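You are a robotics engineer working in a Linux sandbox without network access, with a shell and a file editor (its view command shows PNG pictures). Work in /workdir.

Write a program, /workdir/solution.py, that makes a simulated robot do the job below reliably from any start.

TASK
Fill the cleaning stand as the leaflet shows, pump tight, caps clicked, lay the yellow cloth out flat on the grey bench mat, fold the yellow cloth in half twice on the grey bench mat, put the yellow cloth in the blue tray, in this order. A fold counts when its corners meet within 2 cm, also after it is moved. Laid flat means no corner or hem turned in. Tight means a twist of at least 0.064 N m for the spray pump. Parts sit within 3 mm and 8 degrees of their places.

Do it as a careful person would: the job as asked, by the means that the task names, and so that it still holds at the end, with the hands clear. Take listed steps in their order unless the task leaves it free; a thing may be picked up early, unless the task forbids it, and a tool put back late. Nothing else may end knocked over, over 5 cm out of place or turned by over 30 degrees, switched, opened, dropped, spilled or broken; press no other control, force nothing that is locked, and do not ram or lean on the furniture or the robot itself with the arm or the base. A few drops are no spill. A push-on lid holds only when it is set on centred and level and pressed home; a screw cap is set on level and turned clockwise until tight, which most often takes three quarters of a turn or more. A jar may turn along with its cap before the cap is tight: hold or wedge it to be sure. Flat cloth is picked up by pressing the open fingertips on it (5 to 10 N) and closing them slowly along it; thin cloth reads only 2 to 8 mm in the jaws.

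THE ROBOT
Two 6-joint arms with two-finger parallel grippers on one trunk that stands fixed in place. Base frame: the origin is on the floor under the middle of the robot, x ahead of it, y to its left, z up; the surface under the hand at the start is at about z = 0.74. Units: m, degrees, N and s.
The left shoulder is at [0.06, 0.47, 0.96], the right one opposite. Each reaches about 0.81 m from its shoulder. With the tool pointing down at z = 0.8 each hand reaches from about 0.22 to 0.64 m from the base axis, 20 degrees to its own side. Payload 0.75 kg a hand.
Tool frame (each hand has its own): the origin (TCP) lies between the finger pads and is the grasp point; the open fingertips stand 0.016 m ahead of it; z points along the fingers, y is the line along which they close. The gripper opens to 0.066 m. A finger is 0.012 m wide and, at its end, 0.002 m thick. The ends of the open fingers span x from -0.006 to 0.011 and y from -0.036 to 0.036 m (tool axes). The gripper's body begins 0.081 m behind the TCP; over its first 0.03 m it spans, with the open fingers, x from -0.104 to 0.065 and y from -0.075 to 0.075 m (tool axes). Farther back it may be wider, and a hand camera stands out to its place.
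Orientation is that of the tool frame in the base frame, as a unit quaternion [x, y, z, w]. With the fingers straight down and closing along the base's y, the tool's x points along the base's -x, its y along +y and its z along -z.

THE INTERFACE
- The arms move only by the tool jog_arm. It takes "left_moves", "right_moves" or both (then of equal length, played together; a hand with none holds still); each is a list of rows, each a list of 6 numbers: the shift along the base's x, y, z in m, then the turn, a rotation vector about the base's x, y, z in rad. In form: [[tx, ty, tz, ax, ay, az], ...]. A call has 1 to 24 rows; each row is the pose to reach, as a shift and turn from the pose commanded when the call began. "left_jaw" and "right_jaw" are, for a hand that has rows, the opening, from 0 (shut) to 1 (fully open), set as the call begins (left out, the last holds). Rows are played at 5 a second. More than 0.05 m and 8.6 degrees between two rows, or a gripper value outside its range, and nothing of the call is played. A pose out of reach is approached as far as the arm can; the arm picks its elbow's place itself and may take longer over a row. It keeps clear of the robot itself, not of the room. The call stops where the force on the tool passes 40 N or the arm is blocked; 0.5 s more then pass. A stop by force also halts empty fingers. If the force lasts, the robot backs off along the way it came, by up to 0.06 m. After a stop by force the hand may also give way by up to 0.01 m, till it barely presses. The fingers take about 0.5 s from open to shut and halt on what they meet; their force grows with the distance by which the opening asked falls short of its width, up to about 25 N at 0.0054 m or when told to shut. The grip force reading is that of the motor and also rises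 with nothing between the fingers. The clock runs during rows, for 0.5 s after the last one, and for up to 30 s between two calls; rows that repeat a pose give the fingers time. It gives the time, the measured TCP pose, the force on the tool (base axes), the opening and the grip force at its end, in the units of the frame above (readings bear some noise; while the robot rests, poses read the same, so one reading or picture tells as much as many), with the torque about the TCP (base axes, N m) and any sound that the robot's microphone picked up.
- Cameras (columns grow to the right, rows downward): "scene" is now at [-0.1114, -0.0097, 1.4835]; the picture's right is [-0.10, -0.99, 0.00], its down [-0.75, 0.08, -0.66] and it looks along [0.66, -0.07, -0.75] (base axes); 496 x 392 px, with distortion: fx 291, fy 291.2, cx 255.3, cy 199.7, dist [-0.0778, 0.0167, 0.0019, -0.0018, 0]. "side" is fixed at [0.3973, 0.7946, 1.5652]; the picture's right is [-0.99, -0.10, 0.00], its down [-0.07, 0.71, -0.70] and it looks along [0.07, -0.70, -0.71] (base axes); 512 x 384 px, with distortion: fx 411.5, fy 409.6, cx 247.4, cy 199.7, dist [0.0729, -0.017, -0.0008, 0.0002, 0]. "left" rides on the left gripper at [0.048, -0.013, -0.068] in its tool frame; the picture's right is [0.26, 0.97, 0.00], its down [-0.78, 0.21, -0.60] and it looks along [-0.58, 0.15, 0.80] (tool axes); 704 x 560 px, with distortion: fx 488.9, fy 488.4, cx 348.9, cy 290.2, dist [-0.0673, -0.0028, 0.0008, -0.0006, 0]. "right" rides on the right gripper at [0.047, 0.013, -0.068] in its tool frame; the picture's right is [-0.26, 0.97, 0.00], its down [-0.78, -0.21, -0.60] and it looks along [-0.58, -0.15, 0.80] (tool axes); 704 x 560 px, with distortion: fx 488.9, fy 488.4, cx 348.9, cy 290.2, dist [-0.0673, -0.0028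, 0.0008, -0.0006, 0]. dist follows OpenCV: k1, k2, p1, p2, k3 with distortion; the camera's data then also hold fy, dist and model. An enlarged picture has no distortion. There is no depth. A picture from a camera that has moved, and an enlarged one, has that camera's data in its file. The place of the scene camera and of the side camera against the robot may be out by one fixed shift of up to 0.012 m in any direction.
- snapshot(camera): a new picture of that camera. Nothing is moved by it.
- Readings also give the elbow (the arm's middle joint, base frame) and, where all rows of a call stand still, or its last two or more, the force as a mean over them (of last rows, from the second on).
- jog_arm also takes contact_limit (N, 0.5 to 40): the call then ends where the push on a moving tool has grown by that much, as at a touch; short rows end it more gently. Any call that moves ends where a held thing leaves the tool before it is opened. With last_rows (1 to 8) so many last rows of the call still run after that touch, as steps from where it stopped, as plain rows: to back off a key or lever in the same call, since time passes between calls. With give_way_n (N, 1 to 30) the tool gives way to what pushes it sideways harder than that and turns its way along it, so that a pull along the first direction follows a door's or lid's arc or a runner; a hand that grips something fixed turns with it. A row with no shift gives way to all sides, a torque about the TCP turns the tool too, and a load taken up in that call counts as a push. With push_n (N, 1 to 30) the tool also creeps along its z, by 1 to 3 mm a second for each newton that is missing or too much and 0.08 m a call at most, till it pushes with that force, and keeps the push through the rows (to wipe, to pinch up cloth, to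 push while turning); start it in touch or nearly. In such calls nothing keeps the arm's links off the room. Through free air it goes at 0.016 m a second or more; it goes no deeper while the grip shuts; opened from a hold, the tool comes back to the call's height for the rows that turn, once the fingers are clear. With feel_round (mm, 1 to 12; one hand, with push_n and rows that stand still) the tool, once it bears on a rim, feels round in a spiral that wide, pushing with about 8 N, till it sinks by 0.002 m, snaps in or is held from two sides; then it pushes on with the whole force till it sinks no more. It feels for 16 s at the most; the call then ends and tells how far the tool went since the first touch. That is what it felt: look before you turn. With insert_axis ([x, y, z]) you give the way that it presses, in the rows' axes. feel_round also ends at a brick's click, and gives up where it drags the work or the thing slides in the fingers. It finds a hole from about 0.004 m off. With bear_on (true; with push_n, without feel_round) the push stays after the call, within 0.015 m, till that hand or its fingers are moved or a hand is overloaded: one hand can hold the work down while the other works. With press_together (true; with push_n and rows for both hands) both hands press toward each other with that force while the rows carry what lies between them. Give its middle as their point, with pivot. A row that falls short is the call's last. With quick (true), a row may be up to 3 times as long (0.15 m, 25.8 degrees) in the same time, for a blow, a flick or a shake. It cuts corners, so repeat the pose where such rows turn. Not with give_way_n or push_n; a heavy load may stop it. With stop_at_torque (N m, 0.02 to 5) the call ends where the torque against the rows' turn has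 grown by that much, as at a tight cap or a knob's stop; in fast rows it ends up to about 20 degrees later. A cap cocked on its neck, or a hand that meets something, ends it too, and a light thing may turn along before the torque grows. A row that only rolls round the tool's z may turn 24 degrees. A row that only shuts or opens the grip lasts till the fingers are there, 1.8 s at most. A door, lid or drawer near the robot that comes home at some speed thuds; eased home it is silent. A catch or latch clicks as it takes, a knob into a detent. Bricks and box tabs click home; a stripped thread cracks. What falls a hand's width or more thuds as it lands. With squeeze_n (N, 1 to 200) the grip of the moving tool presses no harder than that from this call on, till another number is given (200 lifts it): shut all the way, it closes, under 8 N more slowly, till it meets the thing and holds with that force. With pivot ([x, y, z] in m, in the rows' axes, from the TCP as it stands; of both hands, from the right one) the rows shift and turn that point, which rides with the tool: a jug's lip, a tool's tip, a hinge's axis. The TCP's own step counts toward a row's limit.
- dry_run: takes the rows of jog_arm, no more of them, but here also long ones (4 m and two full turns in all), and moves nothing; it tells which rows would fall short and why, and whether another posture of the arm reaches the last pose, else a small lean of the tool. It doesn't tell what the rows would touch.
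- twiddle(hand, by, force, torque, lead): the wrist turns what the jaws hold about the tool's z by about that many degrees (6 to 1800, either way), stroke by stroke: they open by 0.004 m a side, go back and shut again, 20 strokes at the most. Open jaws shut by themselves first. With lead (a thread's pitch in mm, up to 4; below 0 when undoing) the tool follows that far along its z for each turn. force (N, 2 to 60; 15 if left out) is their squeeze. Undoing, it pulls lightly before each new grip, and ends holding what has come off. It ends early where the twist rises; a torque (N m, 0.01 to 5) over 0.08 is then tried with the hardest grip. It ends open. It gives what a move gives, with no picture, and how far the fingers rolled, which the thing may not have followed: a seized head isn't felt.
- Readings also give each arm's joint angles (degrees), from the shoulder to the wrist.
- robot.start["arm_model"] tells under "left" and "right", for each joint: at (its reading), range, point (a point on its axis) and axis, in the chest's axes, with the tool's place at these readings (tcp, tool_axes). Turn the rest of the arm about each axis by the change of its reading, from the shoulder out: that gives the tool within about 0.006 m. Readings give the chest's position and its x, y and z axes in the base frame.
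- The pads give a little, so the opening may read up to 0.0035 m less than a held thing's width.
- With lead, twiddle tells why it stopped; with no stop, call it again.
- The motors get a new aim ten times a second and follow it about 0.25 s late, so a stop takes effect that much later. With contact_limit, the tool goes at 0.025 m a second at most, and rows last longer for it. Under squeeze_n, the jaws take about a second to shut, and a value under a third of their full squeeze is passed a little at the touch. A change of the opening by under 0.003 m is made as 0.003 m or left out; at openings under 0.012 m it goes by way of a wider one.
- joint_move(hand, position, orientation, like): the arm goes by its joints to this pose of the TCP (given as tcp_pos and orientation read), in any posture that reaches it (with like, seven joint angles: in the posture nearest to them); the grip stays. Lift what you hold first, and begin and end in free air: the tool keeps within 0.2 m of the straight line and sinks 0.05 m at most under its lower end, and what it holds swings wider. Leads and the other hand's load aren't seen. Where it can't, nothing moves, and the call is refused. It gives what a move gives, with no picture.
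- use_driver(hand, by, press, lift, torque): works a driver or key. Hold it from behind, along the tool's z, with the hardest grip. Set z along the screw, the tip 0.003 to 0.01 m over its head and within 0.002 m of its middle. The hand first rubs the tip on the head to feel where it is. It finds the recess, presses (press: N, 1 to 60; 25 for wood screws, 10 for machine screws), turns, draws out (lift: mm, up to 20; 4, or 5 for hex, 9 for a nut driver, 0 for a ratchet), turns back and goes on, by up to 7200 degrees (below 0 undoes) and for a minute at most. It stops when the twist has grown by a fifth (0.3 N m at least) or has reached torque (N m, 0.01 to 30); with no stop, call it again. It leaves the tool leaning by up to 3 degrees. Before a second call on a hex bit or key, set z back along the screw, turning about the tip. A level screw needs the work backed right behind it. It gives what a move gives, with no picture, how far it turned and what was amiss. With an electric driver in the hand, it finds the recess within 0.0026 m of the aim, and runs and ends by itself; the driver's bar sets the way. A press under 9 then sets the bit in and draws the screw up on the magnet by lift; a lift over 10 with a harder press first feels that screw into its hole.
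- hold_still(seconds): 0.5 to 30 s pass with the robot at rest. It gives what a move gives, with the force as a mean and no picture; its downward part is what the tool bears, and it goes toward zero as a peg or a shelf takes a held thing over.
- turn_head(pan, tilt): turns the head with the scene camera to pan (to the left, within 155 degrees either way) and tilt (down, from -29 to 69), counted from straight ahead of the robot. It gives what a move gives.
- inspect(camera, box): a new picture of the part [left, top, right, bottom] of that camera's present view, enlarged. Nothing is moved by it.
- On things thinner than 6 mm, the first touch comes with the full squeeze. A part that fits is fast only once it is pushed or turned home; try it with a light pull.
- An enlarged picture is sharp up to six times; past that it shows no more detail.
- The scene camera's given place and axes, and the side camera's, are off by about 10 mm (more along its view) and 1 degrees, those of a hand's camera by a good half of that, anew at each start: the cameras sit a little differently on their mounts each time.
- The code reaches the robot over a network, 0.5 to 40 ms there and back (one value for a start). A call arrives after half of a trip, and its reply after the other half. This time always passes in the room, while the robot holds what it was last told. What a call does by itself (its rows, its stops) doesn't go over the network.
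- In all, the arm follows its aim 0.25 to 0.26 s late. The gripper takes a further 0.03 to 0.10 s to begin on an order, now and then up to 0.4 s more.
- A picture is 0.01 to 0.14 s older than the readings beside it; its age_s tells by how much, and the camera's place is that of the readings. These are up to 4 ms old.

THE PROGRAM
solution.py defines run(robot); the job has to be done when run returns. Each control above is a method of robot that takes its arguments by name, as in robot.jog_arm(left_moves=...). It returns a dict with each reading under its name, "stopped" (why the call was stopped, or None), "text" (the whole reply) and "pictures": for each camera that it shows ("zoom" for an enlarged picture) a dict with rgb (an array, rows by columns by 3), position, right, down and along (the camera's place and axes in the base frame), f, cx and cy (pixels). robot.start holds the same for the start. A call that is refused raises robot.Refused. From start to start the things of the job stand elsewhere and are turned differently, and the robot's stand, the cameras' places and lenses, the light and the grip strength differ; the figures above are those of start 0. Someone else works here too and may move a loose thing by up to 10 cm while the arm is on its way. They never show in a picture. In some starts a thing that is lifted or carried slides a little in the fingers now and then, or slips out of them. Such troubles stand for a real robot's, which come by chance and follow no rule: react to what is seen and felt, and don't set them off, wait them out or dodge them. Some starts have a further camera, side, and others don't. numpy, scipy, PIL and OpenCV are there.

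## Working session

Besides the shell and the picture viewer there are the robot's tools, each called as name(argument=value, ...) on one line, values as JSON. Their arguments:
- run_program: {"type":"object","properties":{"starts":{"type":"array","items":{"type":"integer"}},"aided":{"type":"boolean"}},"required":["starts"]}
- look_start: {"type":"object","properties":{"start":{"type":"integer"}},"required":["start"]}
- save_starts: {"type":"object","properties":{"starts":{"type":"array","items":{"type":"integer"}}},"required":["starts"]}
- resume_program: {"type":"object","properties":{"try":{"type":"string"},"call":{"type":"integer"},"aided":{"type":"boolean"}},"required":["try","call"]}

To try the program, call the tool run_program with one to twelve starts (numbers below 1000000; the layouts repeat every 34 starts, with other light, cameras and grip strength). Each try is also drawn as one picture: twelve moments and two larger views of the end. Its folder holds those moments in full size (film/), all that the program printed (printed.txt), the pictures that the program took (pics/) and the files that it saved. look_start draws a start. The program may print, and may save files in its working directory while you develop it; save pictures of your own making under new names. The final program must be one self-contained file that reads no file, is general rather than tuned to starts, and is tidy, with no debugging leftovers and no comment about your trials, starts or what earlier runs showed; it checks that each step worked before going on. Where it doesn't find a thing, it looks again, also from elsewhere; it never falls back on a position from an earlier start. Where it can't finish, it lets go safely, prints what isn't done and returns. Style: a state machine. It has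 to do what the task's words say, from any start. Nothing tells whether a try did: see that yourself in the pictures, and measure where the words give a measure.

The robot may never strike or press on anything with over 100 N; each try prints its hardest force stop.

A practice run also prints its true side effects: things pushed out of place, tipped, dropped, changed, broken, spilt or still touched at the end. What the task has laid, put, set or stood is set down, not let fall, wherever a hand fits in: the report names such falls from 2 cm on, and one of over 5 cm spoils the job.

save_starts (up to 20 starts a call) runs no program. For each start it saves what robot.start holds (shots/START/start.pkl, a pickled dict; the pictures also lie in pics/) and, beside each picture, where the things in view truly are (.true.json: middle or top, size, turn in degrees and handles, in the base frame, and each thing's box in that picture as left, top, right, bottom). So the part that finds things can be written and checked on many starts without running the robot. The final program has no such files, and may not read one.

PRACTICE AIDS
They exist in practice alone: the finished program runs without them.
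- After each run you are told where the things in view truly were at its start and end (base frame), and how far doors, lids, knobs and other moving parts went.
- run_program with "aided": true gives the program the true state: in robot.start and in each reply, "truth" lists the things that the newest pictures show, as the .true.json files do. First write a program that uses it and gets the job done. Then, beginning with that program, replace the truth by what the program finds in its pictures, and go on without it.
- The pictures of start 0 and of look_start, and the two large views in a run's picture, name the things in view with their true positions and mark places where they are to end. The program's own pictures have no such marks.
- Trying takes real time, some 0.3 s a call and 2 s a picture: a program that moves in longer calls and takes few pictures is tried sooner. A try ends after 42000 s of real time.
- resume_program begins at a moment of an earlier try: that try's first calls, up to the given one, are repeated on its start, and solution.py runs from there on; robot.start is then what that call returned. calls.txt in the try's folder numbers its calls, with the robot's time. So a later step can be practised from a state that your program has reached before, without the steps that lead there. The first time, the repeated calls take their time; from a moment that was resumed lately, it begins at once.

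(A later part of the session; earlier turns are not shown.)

```bash
cd /workdir/dev; cat > /tmp/ed3.py <<'E'
from ed import *
cut('p85','    def smooth(self','    def move_stack','''    def pat(self, outline):
        """Press down the top layer's corner, which a pinch leaves curled up."""
        side, way = self.open_sides
        pinch = Pinch(self.open_corner(outline.quad()) - way * 0.033, -side, 0.034, 4, -0.012)
        self.plan_pinches({"right": pinch}, 90)
        self.travel({"right": pinch.tool.shifted(UP * 0.07)}, pinch.opening)
        self.touch({"right": pinch})
        self.sweep([{"right": pinch.tool.shifted(UP * 0.05)}], 0.015)

''')
sub('p85','PINCH_CREEP = {1: 0, 2: 0.012, 4: 0}\n','')
sub('p85','        self.creep = PINCH_CREEP[layers] * (gap > 0)\n','')
cut('p85','    def close_slowly','    def let_go','')
sub('p85','''        self.close_slowly(pinches)
''','''        for share in (0.65, 0.3, 0):
            cell.grip({hand: pinch.opening * share for hand, pinch in pinches.items()}, 1 if share else 2)
''')
sub('p85','AIM_PAST = {1: {"left": (0.0075, -0.001), "right": (0.0105, 0.0075)}, 2: dict.fromkeys(HANDS, (0.004, 0.005))}','AIM_PAST = {1: {"left": (0.01, -0.001), "right": (0.0125, 0.009)}, 2: dict.fromkeys(HANDS, (0.003, 0.005))}')
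sub('p85','STACK_LENGTH, STACK_BITE = 0.141','STACK_LENGTH, STACK_BITE = 0.143')
sub('p85','''        self.open_sides = [-LEFT, AHEAD]
''','''        self.open_sides, self.corner_lost = [-LEFT, AHEAD], False
''')
sub('p85','''        layers, self.best_area, self.last_held = pinches["left"].layers, 0.0, []
''','''        layers = pinches["left"].layers
        self.best_area, self.last_held, self.corner_lost = 0.0, [], False
''')
sub('p85','''        self.take(pinches)
        self.sweep(waypoints[:1], 0.015)
''','''        self.take(pinches)
        thickness = self.cell.arms["right"].width
        self.sweep(waypoints[:1], 0.015)
''')
sub('p85','''        probe("stack down")
''','''        probe("stack down")
        self.corner_lost = self.cell.arms["right"].width < thickness - 0.0011
''')
sub('p90','''        folds, gap = self.folds_made, self.folder.corner_gap(self.outline)
        if gap > WIDEST_GAP - 0.0025 * ramp(self.tries["unfold", None], 5, 1) * (folds - 1) and self.may_try("unfold"):
''','''        folds, gap = self.folds_made, np.inf if self.folder.corner_lost else self.folder.corner_gap(self.outline)
        if gap > WIDEST_GAP - 0.0025 * ramp(self.tries["unfold", None], 6, 2) and self.may_try("unfold"):
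''')
sub('p90','"unfold": 7, "stow": 10','"unfold": 10, "stow": 12')
sub('p90','"fold": 24','"fold": 30')
sub('p90','''        self.folder.move_stack(self.outline, self.bench.things["tray"].pose)
''','''        self.folder.move_stack(self.outline, self.bench.things["tray"].pose)
        self.folder.pat(self.folder.look(4))
''')
E
PYTHONPATH=.:$PYTHONPATH python3 /tmp/ed3.py; cat build.py; cat ../parts/p00_base.py; git -C /workdir status 2>&1 | head -1
```

```text
import glob,sys
def source(): return ''.join(open(f).read() for f in sorted(glob.glob('/workdir/parts/p*.py'))).rstrip()+'\n'
def load():
    import types
    m=types.ModuleType('sol'); sys.modules['sol']=m
    open('/workdir/out/sol_src.py','w').write(source())
    exec(compile(source(),'/workdir/out/sol_src.py','exec'),m.__dict__); return m
"""Fill the cleaning stand, then flatten, fold and put away the yellow cloth.

The program calibrates both arms and the cameras against each other, finds every thing by
fitting its shape to the pictures, and works through the job as a state machine in which
each state checks its own result. Lengths are in metres, angles in radians.
"""
import itertools
from collections import Counter
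from contextlib import suppress

import cv2
import numpy as np
from scipy import ndimage
from scipy.optimize import least_squares
from scipy.spatial import cKDTree
from scipy.spatial.transform import Rotation

MM = 1e-3
DEG = np.pi / 180
UP = np.array([0.0, 0.0, 1.0])
TABLE = 0.74
HANDS = ("left", "right")


class Trouble(Exception):
    """A step did not work out; the state machine looks again and retries it."""


def note(*words):
    """Report progress."""
    print(*words)


def probe(*words):
    pass


# ---------------------------------------------------------------- geometry

def unit(v):
    v = np.asarray(v, float)
    return v / np.maximum(np.linalg.norm(v, axis=-1, keepdims=True), 1e-12)


def length(v):
    return np.linalg.norm(v, axis=-1)


def wrap(angle):
    return (angle + np.pi) % (2 * np.pi) - np.pi


def heading(angle):
    return np.array([np.cos(angle), np.sin(angle), 0.0])


def bearing(v):
    return np.arctan2(v[1], v[0])


def at_height(point, z):
    return np.array([point[0], point[1], z])


def rot_y(a):
    c, s = np.cos(a), np.sin(a)
    return np.array([[c, 0, s], [0, 1, 0], [-s, 0, c]])


def rot_z(a):
    c, s = np.cos(a), np.sin(a)
    return np.array([[c, -s, 0], [s, c, 0], [0, 0, 1]])


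def turn(rotvec):
    return cv2.Rodrigues(np.asarray(rotvec, float))[0]


def rotvec_of(matrix):
    return Rotation.from_matrix(matrix).as_rotvec()


def turn_between(a, b):
    """The shortest rotation that takes direction a to direction b."""
    axis = np.cross(a, b)
    return turn(unit(axis) * np.arctan2(length(axis), np.dot(a, b)))


def angle_between(a, b):
    return np.arctan2(length(np.cross(a, b)), np.dot(a, b))


def across(axis):
    """Two unit vectors at right angles to the axis and to each other."""
    first = unit(np.cross(axis, UP if abs(axis[2]) < 0.9 else [1.0, 0.0, 0.0]))
    return first, np.cross(axis, first)


def frame_along(way):
    return np.c_[(*across(unit(way)), unit(way))]


def tool_down(yaw, tilt=0.0):
    """Fingers down, leaning by tilt toward the heading yaw, along which the camera looks."""
    return rot_z(yaw) @ rot_y(-tilt) @ np.diag([-1.0, 1.0, -1.0])


class Pose:
    """A place p and the axes R, as columns."""

    def __init__(self, p, R):
        self.p = np.array(p, float)
        self.R = np.array(R, float)

    def __mul__(self, other):
        return Pose(self.p + self.R @ other.p, self.R @ other.R)

    def inverse(self):
        return Pose(-self.R.T @ self.p, self.R.T)

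    def world(self, points):
        return np.asarray(points) @ self.R.T + self.p

    def local(self, points):
        return (np.asarray(points) - self.p) @ self.R

    def shifted(self, shift):
        return Pose(self.p + shift, self.R)

    def nudged(self, six):
        """Shifted and turned along its own axes."""
        return self * Pose(six[:3], turn(six[3:]))

    def offset_to(self, other):
        """The shift and the rotation vector that lead to the other pose, in base axes."""
        return np.r_[other.p - self.p, rotvec_of(other.R @ self.R.T)]

    def toward(self, other, share):
        step = self.offset_to(other) * share
        return Pose(self.p + step[:3], turn(step[3:]) @ self.R)


# ---------------------------------------------------------------- pictures

class View:
    """A picture with the camera that took it: its lens, its pose, and the reading that this is based on."""

    def __init__(self, picture, camera, basis, pose):
        self.rgb, self.camera, self.basis, self.pose = picture["rgb"], camera, basis, pose
        self.postures, self.greys = {}, {}
        self.focal = np.array([picture["f"], picture.get("fy", picture["f"])], float)
        self.centre = np.array([picture["cx"], picture["cy"]], float)
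        self.dist = np.array(picture.get("dist", np.zeros(5)), float)
        self.size = np.array(self.rgb.shape[1::-1])
        self.hidden = np.zeros(self.rgb.shape[:2], bool)
        self.cache = {}

    def project(self, points):
        local = self.pose.local(points)
        flat = local[..., :2] / np.maximum(local[..., 2:], 1e-5)
        if self.dist.any():
            k1, k2, p1, p2, k3 = self.dist
            near = np.clip(flat, -1.1, 1.1)
            x, y = near[..., 0], near[..., 1]
            r2 = x * x + y * y
            gain = r2 * (k1 + r2 * (k2 + r2 * k3))
            flat = flat + np.stack([x * gain + 2 * p1 * x * y + p2 * (r2 + 2 * x * x),
                                    y * gain + 2 * p2 * x * y + p1 * (r2 + 2 * y * y)], -1)
        return flat * self.focal + self.centre

    def undistort(self, pixels):
        flat = (np.asarray(pixels, float) - self.centre) / self.focal
        if not self.dist.any() or not flat.size:
            return flat
        return cv2.undistortPointsIter(flat.reshape(-1, 1, 2), np.eye(3), self.dist, None, None,
                                       (3, 12, 1e-7)).reshape(flat.shape)

    def rays(self, pixels):
        flat = self.undistort(pixels)
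        return unit(np.concatenate([flat, np.ones_like(flat[..., :1])], -1) @ self.pose.R.T)

    def on_level(self, pixels, z):
        """Where the rays through these pixels meet the height z."""
        rays = self.rays(pixels)
        return self.pose.p + rays * ((z - self.pose.p[2]) / np.minimum(rays[..., 2], -0.15))[..., None]

    def shows(self, pixels, margin=0):
        """Which pixels lie in the picture and are not hidden by the robot."""
        inside = ((pixels >= margin) & (pixels <= self.size - 1 - margin)).all(-1)
        return inside & ~self.pick(self.hidden, pixels)

    def pick(self, image, pixels):
        at = np.clip(np.rint(pixels), 0, self.size - 1).astype(int)
        return image[at[..., 1], at[..., 0]]

    def pixel_size(self, point):
        return length(point - self.pose.p) / self.focal[0]


def sample(image, pixels):
    """The image's values at an array (rows, columns, 2) of places between pixels."""
    at = np.ascontiguousarray(pixels, np.float32)
    return cv2.remap(image, at, None, cv2.INTER_LINEAR, borderMode=cv2.BORDER_REPLICATE)


def given_pose(picture):
    u, _, v = np.linalg.svd(np.c_[picture["right"], picture["down"], picture["along"]])
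    return Pose(picture["position"], u @ v)


bash: line 731: git: command not found
```

```bash
cd /workdir; cat parts/p75_stand.py
```

```text
# ---------------------------------------------------------------- filling the stand

CLICK_FORCES = range(9, 76, 6)
COLLAR_GRIP, COLLAR_SQUEEZE = (0.0645, 0.014, 0.002), 16
STROKE_STEP, TURN_BETWEEN_LOOKS = 8 * DEG, 300 * DEG
THREAD_TURNS, BOTTLE_PLAY = 740 * DEG, 0.006
THREAD_TRAVEL = 0.0008, 0.007  # how far down the pump looks when its thread has caught, and when it is surely home
TIGHT_TWIST, STUCK_STROKES = 0.14, 2  # the twist as the wrist reads it, with its own friction
NUDGES = np.array([[0, 0, 0]] * 3 + [[1, 1, 0], [-1, -1, 0], [1, -1, 0], [-1, 1, 0]] * 2) * 1.3 * MM


class Fitter(Mover):
    """Picks the parts up and mounts them."""

    def __init__(self, bench):
        super().__init__(bench)
        self.hand, self.load, self.origin, self.sighted = "left", None, None, None
        self.wedge, self.turned, self.stuck = 8, 0.0, 0.0

    @property
    def arm(self):
        return self.cell.arms[self.hand]

    def use(self, hand):
        self.park(set(HANDS) - {hand})
        self.hand = hand

    def glide(self, *legs):
        """Go straight from pose to pose; each leg is a pose and the length of the rows that lead to it."""
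        starts = [self.arm.pose] + [pose for pose, _ in legs]
        self.cell.follow({self.hand: [pose for start, (end, step) in zip(starts, legs)
                                      for pose in straight(self.hand, start, end, step)]})

    def plan(self, name):
        """The next transfer of a part, and whether it leads to the part's seat."""
        start, end = self.bench.things[name].pose, Pose(self.bench.seat(name).p, np.eye(3))
        direct = self.planner.transfer(name, start, end, entry_of(name))
        if direct and direct.cost < 90 + 30 * self.planner.boldness:
            return direct, True
        relay = self.planner.relay(name, start, end, entry_of(name))
        if not direct and not relay:
            raise Trouble(f"no grip on the {name} is within reach")
        return (relay, False) if relay and (not direct or relay.cost < direct.cost) else (direct, True)

    def hover_over(self, grip, tool, gap):
        """Go near a part with open fingers, and look whether and exactly where it is; returns the tool pose to suit."""
        name = grip.name
        thing = self.bench.things[name]
        before = thing.pose
        self.travel({self.hand: tool * HOVER}, grip.opening(gap))
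        views, others = [self.cell.view(self.hand)], self.bench.others(name)
        self.bench.glimpses = views
        found, seated = Thing(thing.shape, before), self.bench.is_by_seat(name)
        edges = fit_edges(found, views, wobble(1.5 * MM, 1.5 * MM, 2 * DEG), others) if seated else home_in(found, views, others)
        if seated and edges < 0.55:
            found, edges = self.bench.on_seat(name, self.bench.seat(name), views)
        note("  hover", name, edges, before.offset_to(found.pose)[:3] * 1e3)
        if edges < (0.35 if seated else 0.52):
            self.bench.forget(name)
            raise Trouble(f"the {name} is not where it was")
        thing.pose = found.pose
        tool = (found.pose * before.inverse() * tool if is_lying(thing)
                else tool.shifted(found.point(grip.height) - before.world(UP * grip.height)))
        self.check_room(name, tool, -0.002)
        return tool

    def check_room(self, name, tool, least):
        base = [MOUNTS[name][0]] if MOUNTS[name][0] in PARTS else []
        if self.bench.arm_room(self.hand, tool, self.arm.width, [name] + base) < least:
            raise Trouble(f"the {name} needs another grip")

    def reach_round(self, grip, tool):
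        """Bring the open fingers round a part."""
        self.glide((tool.toward(tool * HOVER, 0.25), 0.025), (tool, 0.008))
        note("  at", self.arm.pose.offset_to(tool)[:3] * 1e3)
        if length(self.arm.pose.p - tool.p) > 0.007:
            raise Trouble(f"the fingers did not get round the {grip.name}")

    def close_on(self, grip, squeeze):
        opening, self.cell.heard, self.bench.glimpses = self.arm.width, "", []
        self.cell.grip({self.hand: 0}, 2, squeeze_n=squeeze)
        note("  width", self.arm.width * 1e3, grip.width * 1e3)
        if not 0.65 * grip.width < self.arm.width < grip.width + 0.004:
            self.let_go(opening)
            self.bench.glimpses = [self.cell.view(self.hand)]
            self.bench.forget(grip.name)
            raise Trouble(f"the fingers did not close on the {grip.name}")

    def pick(self, transfer):
        grip = transfer.grip
        self.use(transfer.hand)
        self.reach_round(grip, self.hover_over(grip, transfer.pick.tool, transfer.pick.gap))
        self.close_on(grip, grip.part.squeeze)
        part = self.bench.things.pop(grip.name)
        axis = self.arm.pose.R.T @ part.pose.R[:, 2] * [1, 0, 1]
        middle = self.arm.pose.local(part.point(grip.height)) * [1, 0, 1]
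        grip.held = Pose(middle - unit(axis) * grip.height, turn_between(grip.held.R[:, 2], axis) @ grip.held.R)
        self.load, self.origin = grip, part.pose
        self.glide((self.arm.pose.shifted(UP * 0.03), 0.012))
        self.check_hold()

    def has_lost_load(self):
        return self.arm.width < self.load.width * (0.78 if "left the tool" in self.cell.heard else 0.4)

    def check_hold(self):
        if self.has_lost_load():
            raise Trouble(f"the {self.load.name} has slipped out of the fingers")

    def carry(self, goal):
        self.travel({self.hand: goal}, load=self.load)
        self.check_hold()

    def let_go(self, width):
        """Open the fingers and draw them back."""
        self.cell.grip({self.hand: width}, squeeze_n=200)
        self.load = None
        clear = self.arm.pose * HOVER
        self.glide((self.arm.pose.toward(clear, 0.3), 0.01), (clear, 0.025))
        if not self.arm.anchored:
            self.cell.anchor(self.hand, clear)

    def set_down(self, tool, place):
        """Put the load down at a place on the bench, with the tool about at that pose."""
        def sight():
            self.refit_load([self.cell.view(self.hand)])
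            return place

        grip, block = self.load, self.bench.things.get("block")
        if block and block.distance(place.p[None])[0] < 0:
            self.carry(tool.shifted(UP * 0.045))
            self.insert(sight, block.shape.height - HOLE_FLOOR)
        else:
            self.carry(tool.shifted(UP * 0.028))
            self.glide((self.tool_for(sight()).shifted(-UP * 0.002), 0.007))
        self.let_go(grip.opening(0.012))
        self.bench.things[grip.name] = Thing(grip.part.shape, place)
        if home_in(self.bench.things[grip.name], [self.cell.view(self.hand)], self.bench.others(grip.name)) < 0.45:
            self.bench.forget(grip.name)
            raise Trouble(f"the {grip.name} did not stay where it was put")

    def put_back(self):
        """Put the load down where it was taken, or else on a free spot; if that has failed before, right below the hand."""
        grip, origin, self.origin = self.load, self.origin, None
        if self.has_lost_load():
            self.let_go(grip.opening(0.012))
            self.bench.glimpses = [self.cell.view(self.hand)]
            return
        for place in [origin] + self.planner.free_places(grip.name) if origin else []:
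            stance = self.planner.stance(self.hand, grip, place, LEAVING_GAPS, 0.03)
            if stance.tool:
                return self.set_down(stance.tool, place)
        drop = (self.arm.pose * grip.held).world(grip.part.skin)[:, 2].min() - TABLE
        path = straight(self.hand, self.arm.pose, self.arm.pose.shifted(-UP * drop), 0.007)
        self.cell.play({self.hand: self.arm.aims_along(path)}, contact_limit=20)
        self.let_go(grip.opening(0.012))

    def tool_for(self, place):
        """The tool pose, turned as little as may be, that holds the load's axis on that of the place."""
        held, tool = self.load.held, self.arm.pose
        R = turn_between(tool.R @ held.R[:, 2], place.R[:, 2]) @ tool.R
        return Pose(place.p - R @ held.p, R)

    def refit_load(self, views):
        """Find how the part sits in the fingers now."""
        grip, held, tool, others = self.load, self.load.held, self.arm.pose, self.bench.others()
        thing, pivot = Thing(grip.part.held_shape, tool * held), tool.R @ held.R[:, 2] * grip.height
        x, y, z = tool.R.T
        freedom = twists([x * 1.5 * MM, y * 0.5 * MM, z * 1.5 * MM], [y * 2.5 * DEG, x * 0.7 * DEG, z * 0.7 * DEG], pivot)
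        edges = fit_edges(thing, views, freedom, others)
        if edges < 0.6:
            other = Thing(thing.shape, tool * held)
            for step in (2.0, 1.0):
                steps = np.arange(-6, 7)[:, None] * step
                take_best(other, views, grid_of(twists(steps * x * MM), twists(steps * z * MM),
                                                twists(turns=steps * y * 2 * DEG, about=pivot)), others, step * MM)
            edges, thing = max((edges, thing), (fit_edges(other, views, freedom, others) - 0.03, other), key=lambda pair: pair[0])
        note("  in hand", edges, (tool.inverse() * thing.pose).p * 1e3 - held.p * 1e3,
             angle_between(thing.pose.R[:, 2], tool.R @ held.R[:, 2]) / DEG)
        if edges > 0.42:
            grip.held = tool.inverse() * thing.pose

    def range_load(self, hand_view, head_view):
        """The hand's camera tells poorly how far off the load's foot is; the head's camera may tell it better."""
        tool, others = self.arm.pose, self.bench.others()
        first, second = (Thing(self.load.part.held_shape, tool * self.load.held) for _ in range(2))
        ray = unit(first.pose.p - hand_view.pose.p)
        side = unit(np.cross(ray, first.pose.p - head_view.pose.p))
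        steps = np.arange(-5, 6)[:, None] * MM
        take_best(second, [head_view], grid_of(twists(steps * 0.8 * ray), twists(steps * 0.5 * side)), others)
        shares = [fit_edges(thing, [head_view], twists([ray * slack, side * slack / 2]), others, (1.2, 0.9))
                  for thing, slack in ((first, 0.1 * MM), (second, 1.5 * MM))]
        note("  ranged", np.round(shares, 2), (second.pose.p - first.pose.p) * 1e3)
        if shares[1] > max(0.55, shares[0] + 0.12):
            self.load.held = tool.inverse() * second.pose

    def sight_seat(self):
        """Look at the held part and its seat together; returns the seat as the hand's camera has it."""
        bench, name = self.bench, self.load.name
        base_name = MOUNTS[name][0]
        base = bench.things[base_name]
        rim = seat_of(name, base).p + UP * entry_of(name)
        views = [self.cell.view(self.hand), self.cell.view("scene", rim + UP * 0.02, 0.07)]
        others = bench.others(base_name) + [Thing(PARTS[name].shape, self.arm.pose * self.load.held)]
        if base_name != "stand":
            note("  base", fit_edges(base, views, wobble(0.7 * MM, 0.5 * MM, 1 * DEG), others))
        near = Thing(base.shape, base.pose)
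        near_edges = fit_edges(near, views[:1], twists(np.diag([1.5, 1.5, 0.5]) * MM), others)
        far = Thing(base.shape, near.pose)
        far_edges = fit_edges(far, views[1:], twists(views[1].pose.R.T[:2] * 2 * MM), others)
        note("  sight", near_edges, far_edges, (near.pose.p - base.pose.p) * 1e3, (far.pose.p - near.pose.p) * 1e3)
        if base_name == "stand" and max(near_edges, far_edges) < 0.4:
            raise Trouble("the stand is not where it was")
        if not self.sighted or min(near_edges, far_edges) > 0.6:
            self.sighted = seat_of(name, near), near.pose.p - far.pose.p
        seat, head_error = self.sighted
        views[1].pose = views[1].pose.shifted(head_error)
        self.refit_load(views)
        self.range_load(*views)
        return seat

    def insert(self, sight, entry):
        """Lower the load that deep into the seat that sight returns; where it lands on the rim, lift it and look again.

        A part that lands on the rim tips toward the hole and takes the hand along, which shows the way.
        """
        hint, caught = np.zeros(3), max(entry - 0.0075, 0.003)
        self.cell.heard, self.sighted = "", None
        for nudge in NUDGES:
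            seat, width = sight(), self.arm.width
            goal = self.tool_for(Pose(seat.p + nudge + hint, np.eye(3)))
            self.check_room(self.load.name, goal, -0.005)
            self.glide((goal.shifted(UP * (entry + 0.006)), 0.008), (goal.shifted(UP * caught), 0.004))
            off = self.arm.pose.p - goal.p - UP * caught
            note("  caught", off * 1e3)
            hint = unit(at_height(off, 0)) * 1.0 * MM if length(off[:2]) > 2 * MM else hint / 2
            if off[2] < 1.3 * MM and (length(off[:2]) < 2.8 * MM or off[2] < -2 * MM):
                self.glide((goal.shifted(-UP * 0.0015), 0.005))
                note("  in", goal.offset_to(self.arm.pose)[:3] * 1e3, (self.arm.width - width) * 1e3)
                if self.arm.pose.p[2] < goal.p[2] + 0.006 and self.arm.width > width - 0.002:
                    return seat
            self.glide((goal.shifted(UP * (entry + 0.017)), 0.008))
            self.check_hold()
        raise Trouble(f"the {self.load.name} does not go into its place")

    def press_home(self, name):
        """Press on the cap with the shut fingertips, harder and harder, till it clicks; returns whether it did."""
        cap, R = self.bench.things[name], self.arm.pose.R
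        tips = np.concatenate(finger_pieces(0)[:2]) @ R.T
        weights = np.exp((tips[:, 2].min() - tips[:, 2]) / (0.7 * MM))
        touch = Pose(cap.point(cap.shape.height) - weights @ tips / weights.sum(), R)
        self.travel({self.hand: touch.shifted(UP * 0.025)}, 0)
        self.cell.heard = ""
        self.glide((touch.shifted(UP * 0.008), 0.008), (touch.shifted(-UP * 0.001), 0.003))
        rest = self.arm.aim
        for force in CLICK_FORCES:
            if "snap" not in self.cell.heard and self.arm.anchored and self.arm.force[2] < 33:
                self.cell.play({self.hand: [rest + self.arm.pushing(-UP * force)] * 2})
                note("  press", force, (self.arm.pose.p - touch.p) * 1e3, self.arm.force)
        self.glide((self.arm.pose.shifted(UP * 0.02), 0.008))
        self.let_go(0.04)
        return "snap" in self.cell.heard

    def check_mount(self, name, seat):
        """Look whether the part sits in its place; if it leans or stands proud there, note how."""
        thing, edges = self.bench.on_seat(name, seat, [self.cell.view(self.hand)])
        note("  mounted", name, edges, (thing.pose.p - seat.p) * 1e3, angle_between(thing.pose.R[:, 2], UP) / DEG)
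        if edges < 0.4:
            self.bench.forget(name)
            raise Trouble(f"the {name} is not in its place")
        self.bench.things[name] = thing
        if not sits_right(name, thing, seat):
            self.bench.mounted.discard(name)
            raise Trouble(f"the {name} does not sit right")
        if name in HOLES:
            thing.pose.p[2] = seat.p[2]
        self.bench.mounted.add(name)

    def screwing_stroke(self, grip):
        """The longest clockwise run of tool poses over the pump's collar that is clear; they lean where the arm falls short."""
        collar, runs = self.bench.things["spray pump"].point(grip.height), []
        for lean in range(0, 11, 2):
            leaning = turn(np.cross(UP, unit(at_height(SHOULDER["left"] - collar, 0))) * lean * DEG)
            tools = [Pose(collar, leaning @ rot_z(-yaw)) * UNTURNED.shifted(-UP * grip.height) * grip.held.inverse()
                     for yaw in np.arange(0, 2 * np.pi, STROKE_STEP)]
            clear = [all(within_reach("left", pose, bend * DEG)
                         and self.bench.arm_room("left", pose, grip.opening(0.014), ["spray pump", "spray bottle"]) > 0.003
                         for pose, bend in ((tool, 24), (tool * HOVER, 14))) for tool in tools]
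            for fits, run in itertools.groupby(zip(clear * 2, tools * 2), key=lambda pair: pair[0]):
                run = [tool for _, tool in run]
                if fits and len(run) > 7:
                    runs.append((len(run) - 5 * lean, run))
        if not runs:
            raise Trouble("the hand has no room to turn the pump")
        return max(runs, key=lambda run: run[0])[1]

    def wedging(self, q, collar):
        """How the joints have to be led aside at these angles, for one finger to jam the bottle in its hole.

        The shoulder and the elbow take no part: their friction holds them, and it would swamp the force reading.
        """
        tool, slopes = self.cell.calibration.tool_pose(self.hand, q), jacobian(self.hand, q)[:3]
        side, drift = unit(at_height(tool.R[:, 1], 0)), tool.world(collar) - self.arm.pose.world(collar)
        lead = COMPLIANCE * (self.wedge * side @ slopes) * [1, 0, 0, 1, 1, 0]
        lead[3:5] += np.linalg.lstsq(slopes[:2, 3:5], (side * BOTTLE_PLAY - drift)[:2], rcond=None)[0]
        return lead

    def twist(self, grip, count):
        """Turn the held pump by the wrist, by that many steps or till it sticks; returns how many it made.

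        To start the thread, the pump is pressed down, and at first not wedged.
        """
        arm, starting, done, stiff, free = self.arm, not self.turned, 0, 0, False
        rest = arm.aims_along([arm.pose.shifted(-UP * 0.002)])[0] + arm.pushing(-UP * 4) if starting else arm.resting()
        rolls = np.outer(np.arange(count), np.eye(6)[5]) * STROKE_STEP
        aims = [rest + roll + self.wedging(arm.q + roll, grip.held.world(UP * grip.height)) * (ramp(k, 6, 12) if starting else 1)
                for k, roll in enumerate(rolls)]
        while done < count and stiff < 2:
            rows = aims[done:done + (2 if stiff else 3 if self.stuck else 5)]
            stopped = self.cell.play({self.hand: rows})
            done, self.turned = done + len(rows), self.turned + len(rows) * STROKE_STEP
            if stopped or arm.width < 0.018:
                self.wedge *= 0.85 if stopped and "force" in stopped else 1
                self.shake_off()
                raise Trouble("the stroke was cut short")
            twist = -arm.torque @ forward(self.hand, arm.q).R[:, 2]
            note("  twisted", done, "%.2f" % twist, (arm.pose.p - self.bench.things["spray pump"].point(0.0785)) * 1e3, arm.force, arm.width)
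            probe("twist")
            stiff = stiff + 1 if twist > TIGHT_TWIST else 0
            free = free or done > 3 and not stiff
        self.stuck = np.clip(self.stuck + (stiff == 2) - 0.5 * free, 0, STUCK_STROKES - (self.turned < THREAD_TURNS))
        self.cell.play({self.hand: [rest + rolls[done - 1]]})
        return done

    def shake_off(self):
        """Open the fingers as wide as there is room, for the collar may cling to a fingertip."""
        roomy = [width for width in (0.044, 0.048, 0.054)
                 if self.bench.arm_room(self.hand, self.arm.pose, width, ["spray pump", "spray bottle"]) > 0.001]
        self.cell.grip({self.hand: max(roomy, default=0.04)}, 2, squeeze_n=200)

    def tighten(self):
        """Screw the pump on till stroke after stroke sticks, or it is time to look at it; returns whether they did.

        A stroke that sticks only after some way counts half: the pump may just have come home, or the bottle has turned along.
        """
        self.use("left")
        grip = Grip("spray pump", 0, *COLLAR_GRIP)
        tools = self.screwing_stroke(grip)
        first = self.hover_over(grip, tools[0], 0.014)
        tools, before = [tool.shifted(first.p - tools[0].p) for tool in tools], self.turned
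        while True:
            self.reach_round(grip, tools[0])
            self.close_on(grip, COLLAR_SQUEEZE)
            done = self.twist(grip, len(tools))
            self.shake_off()
            if self.stuck >= STUCK_STROKES or self.turned - before > TURN_BETWEEN_LOOKS * (1 + self.stuck):
                self.let_go(grip.opening(0.014))
                return self.stuck >= STUCK_STROKES
            self.cell.grip({self.hand: grip.opening(0.014)})
            self.cell.follow({self.hand: [tool.toward(tool * HOVER, 0.2) for tool in tools[done - 1::-1]]})

    def screwed_share(self):
        """How much of the thread the pump has gone down by its looks; turns that do not show so are not counted."""
        seat = self.bench.seat("spray pump")
        self.check_mount("spray pump", seat)
        share = ramp(seat.p[2] - self.bench.things["spray pump"].pose.p[2], *THREAD_TRAVEL)
        self.turned = min(self.turned, THREAD_TURNS * share)
        return share
```

```bash
cd /workdir/dev; cat > /tmp/ed4.py <<'E'
from ed import *
sub('p75','''            note("  base", fit_edges(base, views, wobble(0.7 * MM, 0.5 * MM, 1 * DEG), others))
''','''            fit_edges(base, views, wobble(0.7 * MM, 0.5 * MM, 1 * DEG), others)
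''')
E
PYTHONPATH=.:$PYTHONPATH python3 /tmp/ed4.py
cat >> build.py <<'E'
def final():
    """the source without the development hooks"""
    import ast,re
    src=source(); lines=src.split('\n'); drop=set()
    for n in ast.walk(ast.parse(src)):
        if isinstance(n,ast.FunctionDef) and n.name in('probe','note'): drop|=set(range(n.lineno-1,n.end_lineno+2))
        if isinstance(n,ast.Expr) and isinstance(n.value,ast.Call) and isinstance(n.value.func,ast.Name):
            f,a=n.value.func.id,n.value.args
            if f=='probe' or f=='note' and isinstance(a[0],ast.Constant) and a[0].value.startswith(('  ','STATE')): drop|=set(range(n.lineno-1,n.end_lineno))
    out=re.sub(r'\bnote\(','print(','\n'.join(l for k,l in enumerate(lines) if k not in drop)); compile(out,'x','exec'); return out
E
cat > lint.py <<'E'
import build,ast,re,collections
src=build.final(); open('/workdir/out/final.py','w').write(src); T=ast.parse(src)
words=collections.Counter(re.findall(r'[A-Za-z_]\w*',re.sub(r'""".*?"""|#[^\n]*','',src,flags=re.S)))
for n in ast.walk(T):
    if isinstance(n,(ast.FunctionDef,ast.ClassDef)) and words[n.name]<2 and not n.name.startswith('__'): print('unused def',n.name)
    if isinstance(n,ast.FunctionDef):
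        st={x.id for x in ast.walk(n) if isinstance(x,ast.Name) and isinstance(x.ctx,ast.Store)}|{a.arg for a in n.args.args}
        ld={x.id for x in ast.walk(n) if isinstance(x,ast.Name) and isinstance(x.ctx,ast.Load)}
        for v in st-ld-{'_','self'}: print('unused var',n.name,v)
for n in T.body:
    if isinstance(n,ast.Assign):
        for x in ast.walk(n.targets[0]):
            if isinstance(x,ast.Name) and words[x.id]<2: print('unused const',x.id)
A=collections.Counter(x.attr for x in ast.walk(T) if isinstance(x,ast.Attribute) and isinstance(x.ctx,ast.Load))
for a in {x.attr for x in ast.walk(T) if isinstance(x,ast.Attribute) and isinstance(x.ctx,ast.Store)}:
    if not A[a]: print('unused attr',a)
L=src.split('\n'); print(len(L),'lines; longest',max(map(len,L)),'over 130:',sum(len(l)>130 for l in L),'over 120:',sum(len(l)>120 for l in L))
for k,l in enumerate(L):
    if len(l)>130: print(k+1,l.strip()[:60])
E
python3 lint.py; grep -n "print(" ../out/final.py
```

```text
unused var __init__ count
unused var plan_second_fold landed
unused var sight_corners hems
3242 lines; longest 134 over 130: 5 over 120: 58
1471 cell.move_both({hand: looking_at(hand, [np.clip(target[0], 0
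1749 return min(own, self.bench.room(pose.world(cargo), ignore).m
1761 room(pose) > min(0.016, *(least + 0.4 * length(pose.p - end.
2218 self.shown = view.shows(pixels, 3) & ((view.pick(clear, pixe
2297 level, upright = (ndimage.uniform_filter1d(np.roll(light, -2
3074:                print(f"Trouble in {state.__name__}: {trouble}.")
3234:            print(f"The hands are not clear: {trouble}.")
3237:        print("Not done: " + ", ".join(left) + "." if left else "The job is done.")
```

```bash
cd /workdir; cat parts/p65_bench.py parts/p70_plan.py
```

```text
# ---------------------------------------------------------------- the bench

PARKED = {"left": Pose([0.22, 0.56, 1.05], tool_down(0)), "right": Pose([0.24, -0.52, 1.05], tool_down(0))}
# Viewpoints round the stand: x from the stand, y, z and the hand's yaw in degrees.
VIEWPOINTS = {"left": [(-0.20, 0.46, 0.97, -50), (-0.30, 0.34, 1.03, -80), (-0.26, 0.17, 0.96, -5),
                       (-0.08, 0.10, 0.96, 60), (-0.07, 0.34, 0.99, -55)],
              "right": [(-0.07, -0.12, 0.96, 40), (-0.08, -0.12, 1.08, 120), (-0.07, -0.30, 0.96, 120),
                        (-0.23, -0.30, 1.02, 30), (-0.29, -0.14, 0.98, 70)]}
IN_REACH = np.min([length((CELLS - SHOULDER[hand])[..., :2]) for hand in HANDS], 0) < 0.76


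class Bench:
    """Where the things on the bench are, and how much room there is between them."""

    def __init__(self, cell):
        self.cell = cell
        self.things = {}
        self.mounted = set()
        self.glimpses = []  # pictures from a hand's camera that may show what has gone amiss
        self.mat = np.ones(CELLS.shape[:2], bool)
        self.heap = np.zeros(CELLS.shape[:2])

    def survey(self):
        """Look round the stand with all cameras, calibrate them, and find everything."""
        cell = self.cell
        cell.call("turn_head", pan=3, tilt=50)
        wide = cell.view("scene")
        self.learn_greys([wide])
        guess = search(*FIXTURES["stand"], [wide], find_mat([wide]))[2]
        if not guess:
            raise Trouble("the stand is not in sight")
        stand = at_height(guess.pose.p, TABLE + 0.03)
        views = [cell.view("scene", stand + [-0.1, 0, 0], 0.27), cell.view("scene", stand + [0.1, -0.04, 0.08], 0.22)]
        views += self.look_round(stand)
        self.learn_greys(views[2:])
        support = cell.calibration.solve(views)
        if any(sum(count >= 12 for view, count in zip(views, support) if view.camera == camera) < least
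               for camera, least in (("scene", 1), ("left", 3), ("right", 3))):
            raise Trouble("the cameras do not see enough of the same features")
        wide.pose = cell.calibration.camera_pose("scene", wide.basis)
        for view in views + [wide]:
            cell.hide_arms(view)
        self.mat = find_mat([wide])
        self.things = {"leaflet": find_leaflet(cell.calibration.landmarks, at_height(stand, TABLE), self.mat, wide)}
        views += self.overview()
        for name in list(FIXTURES) + list(PARTS):
            if not self.locate(name, views) and name in ("stand", "tray"):
                raise Trouble(f"the {name} is not in sight")
        self.level()

    def learn_greys(self, views):
        """Note the colour cast and brightness of the cameras that took these pictures."""
        for camera in {view.camera for view in views}:
            seen = np.concatenate([bench_colours(view, view.rgb) for view in views if view.camera == camera])
            green = seen[:, 1:2].clip(10)
            self.cell.greys[camera] = np.median(seen / green, 0).clip(0.1) * np.median(green)

    def level(self):
        """Correct all heights so that the upright things stand on the bench."""
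        rise = np.median([thing.pose.p[2] - TABLE for name, thing in self.things.items()
                          if name not in ("leaflet", "post", "dust brush") and thing.pose.R[2, 2] > 0.9])
        self.cell.calibration.rise += rise
        for thing in self.things.values():
            thing.pose = thing.pose.shifted(-UP * rise)

    def look_round(self, target):
        """Pictures of a place from both hands' cameras, taken from all sides."""
        cell, views = self.cell, []
        for spots in zip(*VIEWPOINTS.values()):
            cell.move_both({hand: looking_at(hand, [np.clip(target[0], 0.47, 0.62) + x, y, z], yaw * DEG, target + [0.02, 0, 0.02])
                            for hand, (x, y, z, yaw) in zip(VIEWPOINTS, spots)}, 0.045, dict.fromkeys(HANDS, JAW_SPAN))
            views += [cell.view(hand) for hand in HANDS]
        cell.move_both(PARKED, 0.045)
        return views

    def mat_point(self, ahead, right):
        """The point of the mat that far from its near left corner."""
        cells = CELLS[self.mat]
        return np.array([cells[:, 0].min() + ahead, cells[:, 1].max() - right, TABLE])

    def overview(self):
        """Enlarged pictures of the whole mat; they also tell where the cloth lies."""
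        views = [self.cell.view("scene", self.mat_point(0.21, right), 0.2) for right in (0.14, 0.44, 0.72)]
        self.mark_cloth(views)
        return views

    def mark_cloth(self, views):
        cloth = ndimage.binary_opening(votes(views, CELLS, 8, 0, "yellow") > 0.4)
        self.heap = np.minimum(0.006 * cloth + ndimage.distance_transform_edt(cloth) * CELL, 0.055)

    def open_cells(self, but, margin):
        """The cells on the mat and within a margin round it on which no other thing is known to stand."""
        allowed = ndimage.binary_dilation(self.mat, iterations=round(margin / CELL)) & IN_REACH
        for name, thing in self.things.items():
            if name == "leaflet":
                local = thing.pose.local(CELLS)
                allowed &= (local[..., 2] > 0) | (np.abs(local[..., 1]) > LEAFLET.size[1] / 2)
            elif name != but and {name, but} - {"block", "post", "dust brush"}:
                allowed &= ~ndimage.binary_fill_holes(thing.distance(CELLS + UP * 0.011) < 0.004)
        return allowed

    def others(self, *but):
        return [thing for name, thing in self.things.items() if name not in but]

    def locate(self, name, views, margin=0.016):
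        """Search the views for a thing, in each way that it may rest; returns whether it was found."""
        shape, *rests = FIXTURES[name] if name in FIXTURES else (PARTS[name].shape, *PARTS[name].rests)
        allowed, matches = self.open_cells(name, margin), []
        for rest in rests:
            colour, edges, thing = search(shape, rest, views, allowed, self.others(name, "post"))
            if colour > 0.2 and edges > 0.33 or name == "tray" and colour > 0.4:
                matches.append((edges * colour ** 0.3, thing))
                if edges > 0.6:
                    break
        if not matches:
            self.things.pop(name, None)
            return False
        thing = self.things[name] = max(matches, key=lambda match: match[0])[1]
        if name == "dust brush" and "block" in self.things and "post" not in self.things:
            block = self.things["block"].pose.p
            self.things["post"] = Thing(POST, Pose(at_height(2 * block - thing.pose.p, TABLE), np.eye(3)))
        return True

    def find_again(self, name):
        """Search for a thing round its last place; where it is hidden or found about there, it counts as unmoved."""
        known = self.things[name]
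        found = self.locate(name, [self.cell.view("scene", known.pose.p, 0.25)])
        if not found or length(self.things[name].pose.p - known.pose.p) < 0.008:
            self.things[name] = known

    def forget(self, name):
        self.things.pop(name, None)
        self.mounted.discard(name)
        for rider in [rider for rider in self.mounted if MOUNTS[rider][0] == name]:
            self.forget(rider)

    def on_seat(self, name, seat, more_views=()):
        """The part, as the cameras see it on or about its seat, and the share of its edges that show."""
        views = list(more_views) + [self.cell.view("scene", seat.p + UP * 0.04, 0.07)]
        thing, others, axis = Thing(PARTS[name].shape, seat), self.others(name), seat.R[:, 2]
        take_best(thing, views, twists(np.outer(np.arange(-8 if name == "spray pump" else -2, 9) * MM, axis)), others)
        edges = fit_edges(thing, views, wobble(1 * MM, 1.5 * MM, 2.5 * DEG), others)
        if edges < 0.6:
            other, leans = Thing(thing.shape, seat), np.arange(-32, 33, 4)[:, None] * DEG
            take_best(other, views, grid_of(twists(np.outer(np.arange(0, 26, 3) * MM, axis)), *(
                twists(turns=leans * way, about=axis * entry_of(name)) for way in np.eye(3)[:2])), others, 2 * MM)
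            rival = fit_edges(other, views, wobble(2 * MM, 2 * MM, 3 * DEG), others)
            if rival > edges + 0.08:
                thing, edges = other, rival
        colour = colour_share(name, thing, views, others)
        note("  on seat", name, edges, colour)
        return thing, edges if edges > 0.7 or colour is None or colour > 0.15 else 0.0

    def seat(self, name):
        return seat_of(name, self.things[MOUNTS[name][0]])

    def has_seat(self, name):
        return MOUNTS[name][0] in self.mounted | {"stand"}

    def is_by_seat(self, name):
        thing = self.things[name]
        return self.has_seat(name) and not is_lying(thing) and length(thing.pose.p - self.seat(name).p) < 0.04

    def locate_on_seat(self, name, views):
        """Look whether a part is on its seat, be it ever so badly."""
        if not self.has_seat(name):
            return False
        thing, edges = self.on_seat(name, self.seat(name))
        if edges < 0.58 or (colour_share(name, thing, views, self.others()) or 0) < 0.25:
            return False
        self.things[name] = thing
        if sits_right(name, thing, self.seat(name)):
            self.mounted.add(name)
        return True

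    def refresh_fixtures(self, views):
        """Search for the stand and the block where they no longer show; what they bear goes along with them."""
        for name, riders in (("stand", self.mounted), ("block", {"post"})):
            known = self.things.get(name)
            if known and fit_edges(Thing(known.shape, known.pose), views, table_freedom(known, 2 * MM), self.others(name)) < 0.4:
                riders = {rider: self.things.pop(rider) for rider in riders & self.things.keys()}
                self.locate(name, views)
                move = self.things.setdefault(name, known).pose * known.pose.inverse()
                note("  fixture", name, known.pose.offset_to(self.things[name].pose) * 1e3)
                self.things.update({rider: Thing(thing.shape, move * thing.pose) for rider, thing in riders.items()})

    def refresh(self, more_views=()):
        """Check that the things are where they were, and search for those that are not."""
        views, self.glimpses = self.overview() + self.glimpses + list(more_views), []
        self.refresh_fixtures(views)
        for name in PARTS:
            if name in self.things:
                thing, others = Thing(PARTS[name].shape, self.things[name].pose), self.others(name)
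                share = colour_share(name, thing, views, others)
                if share is not None and share < 0.3 and fit_edges(thing, views, table_freedom(thing, 2 * MM), others) < 0.45:
                    note("  gone", name, share)
                    self.forget(name)
        for name in MOUNTS:
            if name not in self.things and not self.locate_on_seat(name, views):
                self.locate(name, views, 0.05 if len(views) > 3 else 0.016)

    def room(self, points, ignore=()):
        """How far each of the points keeps from the things and the robot's body."""
        heap = cell_values(self.heap, points) * ("cloth" not in ignore)
        room = np.where(heap > 0, np.maximum(points[:, 2] - TABLE - heap, 0.004), 1.0)
        room = np.minimum(room, length(np.maximum(points[:, ::2] - PLATFORM_EDGE, 0)))
        for name, thing in self.things.items():
            if name not in ignore:
                room = np.minimum(room, thing.distance(points))
        return room

    def arm_room(self, hand, pose, width, ignore=()):
        """How far the arm keeps from everything; the fingers may come nearer than the rest, and reach the table."""
        points = arm_skin(hand, pose, width)
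        fingers, rest = points[:len(FINGER_SKIN)], points[len(FINGER_SKIN):]
        if "leaflet" in self.things:
            rest = rest[(rest[:, 2] < TABLE + 0.18) | (self.things["leaflet"].distance(rest) < 0.05)]
        room = min(self.room(fingers, ignore).min(), 3 * (fingers[:, 2].min() - TABLE) + 0.008)
        return min(room, self.room(rest, ignore).min() - 0.006, rest[:, 2].min() - TABLE - 0.01) if len(rest) else room


# ---------------------------------------------------------------- planning grips and routes

HOVER = Pose([0.018, 0, -0.06], np.eye(3))
PICKING_GAPS, LEAVING_GAPS = (0.02, 0.008), (0.009,)
LEAST_ROOM, GOOD_ROOM = 0.0005, 0.012


def posture_cost(hand, pose):
    """How awkward the arm's posture is, counted like degrees of lean."""
    q = inverse(hand, pose) / DEG
    return abs(q[5]) / 20 + abs(q[3]) / 8 + max(0, 36 - q[2]) * 0.7 + max(0, 28 - q[2]) * 2 + max(0, q[4] - 105)


def pulled_in(hand, pose):
    """The pose, brought toward the shoulder if the arm falls short of it."""
    inward = unit((SHOULDER[hand] - pose.p) * [1, 1, 0])
    for shift in np.arange(0, 0.15, 0.005):
        if inverse(hand, pose.shifted(inward * shift))[2] > 20 * DEG:
            break
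    return pose.shifted(inward * shift)


class Stance:
    """A tool pose round a part, with the gap that the open fingers leave, and what it costs."""

    def __init__(self, cost, tool=None, gap=0.0):
        self.cost, self.tool, self.gap = cost, tool, gap


class Transfer:
    """A way to take a part from one pose to another."""

    def __init__(self, cost, hand, grip, pick, place):
        self.cost, self.hand, self.grip, self.pick, self.place = cost + pick.cost + place.cost, hand, grip, pick, place


def grips_between(name, start, end, mounting):
    """The grips, with their costs, that may serve to take a part from one pose to the other."""
    part, upright = PARTS[name], [abs(pose.R[2, 2]) > 0.7 for pose in (start, end)]
    if all(upright):
        leans = [(abs(lean) * (1 if lean >= 0 else 1.5), lean) for lean in range(-40, 41, 5)]
    elif any(upright):
        leans = [(abs(size - 46) + 12 * (lean > 0), lean) for size in range(38, 71, 8) for lean in (-size, size)]
    else:
        leans = [(abs(size - 90), lean) for size in (66, 90, 110) for lean in (-size, size)]
    grips = []
    for k, (height, ahead) in enumerate(part.grips[:1 if mounting else None]):
        if not all(upright):
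            ahead = max(ahead, 0.018 - part.shape.radius_at(height))
        grips += [(cost + 40 * k, Grip(name, lean * DEG, height, ahead)) for cost, lean in leans]
    return sorted(grips, key=lambda pair: pair[0])


class Planner:
    """Finds grips and routes that the arms can reach and that keep clear of the things.

    With more boldness, costlier grips get their turn, so that one that has failed is not tried over and over.
    """

    def __init__(self, bench):
        self.bench, self.chance, self.boldness = bench, np.random.default_rng(0), 0.0

    def whim(self):
        return self.boldness * self.chance.uniform(0, 40)

    def stance(self, hand, grip, pose, gaps, rise, worst=np.inf, base=None):
        """The best stance round the axis of a part at that pose, which has to go up or down by rise there."""
        if abs(pose.R[2, 2]) > 0.7:
            rolls = [(0, roll) for roll in np.arange(0, 360, 12) * DEG]
        else:
            upward = bearing(pose.R.T @ UP * np.sign(-grip.held.R[2, 0]))
            rolls = [(abs(off) * 0.7, upward + off * DEG) for off in (-30, -15, 0, 15, 30)]
        tools = [(cost, pose * Pose(np.zeros(3), rot_z(roll)) * grip.held.inverse()) for cost, roll in rolls]
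        tools = [(cost + posture_cost(hand, tool) + self.whim(), tool) for cost, tool in tools if tool.R[2, 2] < -0.3 and all(
            within_reach(hand, near) for near in (tool, tool.shifted(UP * rise), tool * HOVER))]
        best, ignore = Stance(worst), [grip.name, base]
        for (cost, tool), gap in itertools.product(sorted(tools, key=lambda pair: pair[0]), gaps):
            cost += (gaps[0] - gap) / MM
            if cost < best.cost:
                room = GOOD_ROOM
                for near in (tool, tool.toward(tool * HOVER, 0.4), tool * HOVER, tool.shifted(UP * rise)):
                    room = room if room < LEAST_ROOM else min(room, self.bench.arm_room(hand, near, grip.opening(gap), ignore))
                cost += 30 * (1 - room / GOOD_ROOM) + 40 * (room < 0.003)
                if room >= LEAST_ROOM and cost < best.cost:
                    best = Stance(cost, tool, gap)
        return best

    def transfer(self, name, start, end, rise, worst=np.inf):
        """The best single transfer of a part between two poses, or None; it has a rise where it is mounted."""
        best, base = None, MOUNTS[name][0] if rise and MOUNTS[name][0] in PARTS else None
        for (cost, grip), hand in itertools.product(grips_between(name, start, end, rise > 0), HANDS):
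            cost += self.whim()
            limit = (best.cost if best else worst) - cost
            if limit > 0:
                place = self.stance(hand, grip, end, LEAVING_GAPS, rise + 0.025, limit, base)
                pick = place.tool and self.stance(hand, grip, start, PICKING_GAPS, 0.03, limit - place.cost)
                if pick and pick.tool:
                    best = Transfer(cost, hand, grip, pick, place)
        return best

    def free_places(self, name):
        """Poses in which a part may rest on a roomy spot that both hands reach, the nearest to the stand first."""
        bench, rest = self.bench, PARTS[name].rests[0 if name != "dust brush" else 1]
        cells = CELLS[::8, ::8][ndimage.binary_erosion(bench.mat & (bench.heap == 0), iterations=10)[::8, ::8]]
        cells = cells[(bench.room(cells + UP * 0.02, [name]) > 0.055) & (cells[:, 0] > 0.27)]
        far = np.max([length((cells - SHOULDER[hand])[:, :2]) for hand in HANDS], 0)
        spots = cells[np.argsort(far + 0.3 * length(cells - bench.things["stand"].pose.p))]
        return [Pose(spot, rot_z(yaw)) * rest.pose for spot in spots[:40:4] for yaw in rest.yaws[::4]]

    def relay(self, name, start, end, rise):
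        """The first of two transfers by way of a free spot on the mat, or None."""
        best = None
        for count, between in enumerate(self.free_places(name)):
            second = self.transfer(name, between, end, rise, best.cost if best else np.inf)
            first = second and self.transfer(name, start, between, 0, best.cost - second.cost if best else np.inf)
            if first:
                first.cost += second.cost
                best = first
            if best and best.cost < 70 + count and count >= 8:
                break
        return best

    def route(self, hand, start, goal, width, load=None, step=0.04):
        """Poses that go up as far as is needed, across, and down to the goal; load is the grip on a part."""
        cargo = load.held.world(load.part.skin) if load else np.zeros((0, 3))
        ignore, lowest = [load.name] if load else [], np.r_[cargo, finger_skin(width)]

        def room(pose):
            own = self.bench.arm_room(hand, pose, width, ignore)
            return min(own, self.bench.room(pose.world(cargo), ignore).min(), pose.world(cargo)[:, 2].min() - TABLE) if load else own

        at_ends = [min(room(pose), 0.016) - 0.003 for pose in (start, goal)]
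        for level in np.arange(0.02, 0.3, 0.02):
            tops = [pulled_in(hand, pose.shifted(UP * max(0, TABLE + level - pose.world(lowest)[:, 2].min())))
                    for pose in (start, goal)]
            if any(room(pose) < least for end, top, least in zip((start, goal), tops, at_ends)
                   for pose in straight(hand, end, top, 0.015)):
                continue
            for way in (straight, by_joints):
                probes = way(hand, *tops, 0.015)
                if all(within_reach(hand, pose, 10 * DEG) for pose in probes) and all(
                        room(pose) > min(0.016, *(least + 0.4 * length(pose.p - end.p) for end, least in zip((start, goal), at_ends)))
                        for pose in probes):
                    legs = [straight(hand, start, tops[0], 0.03), way(hand, *tops, step), straight(hand, tops[1], goal, 0.03)]
                    return [leg for leg, (a, b) in zip(legs, ((start, tops[0]), tops, (tops[1], goal)))
                            if leg is legs[1] or length(a.p - b.p) > 0.002]
        raise Trouble(f"the {hand} hand finds no clear route")
```

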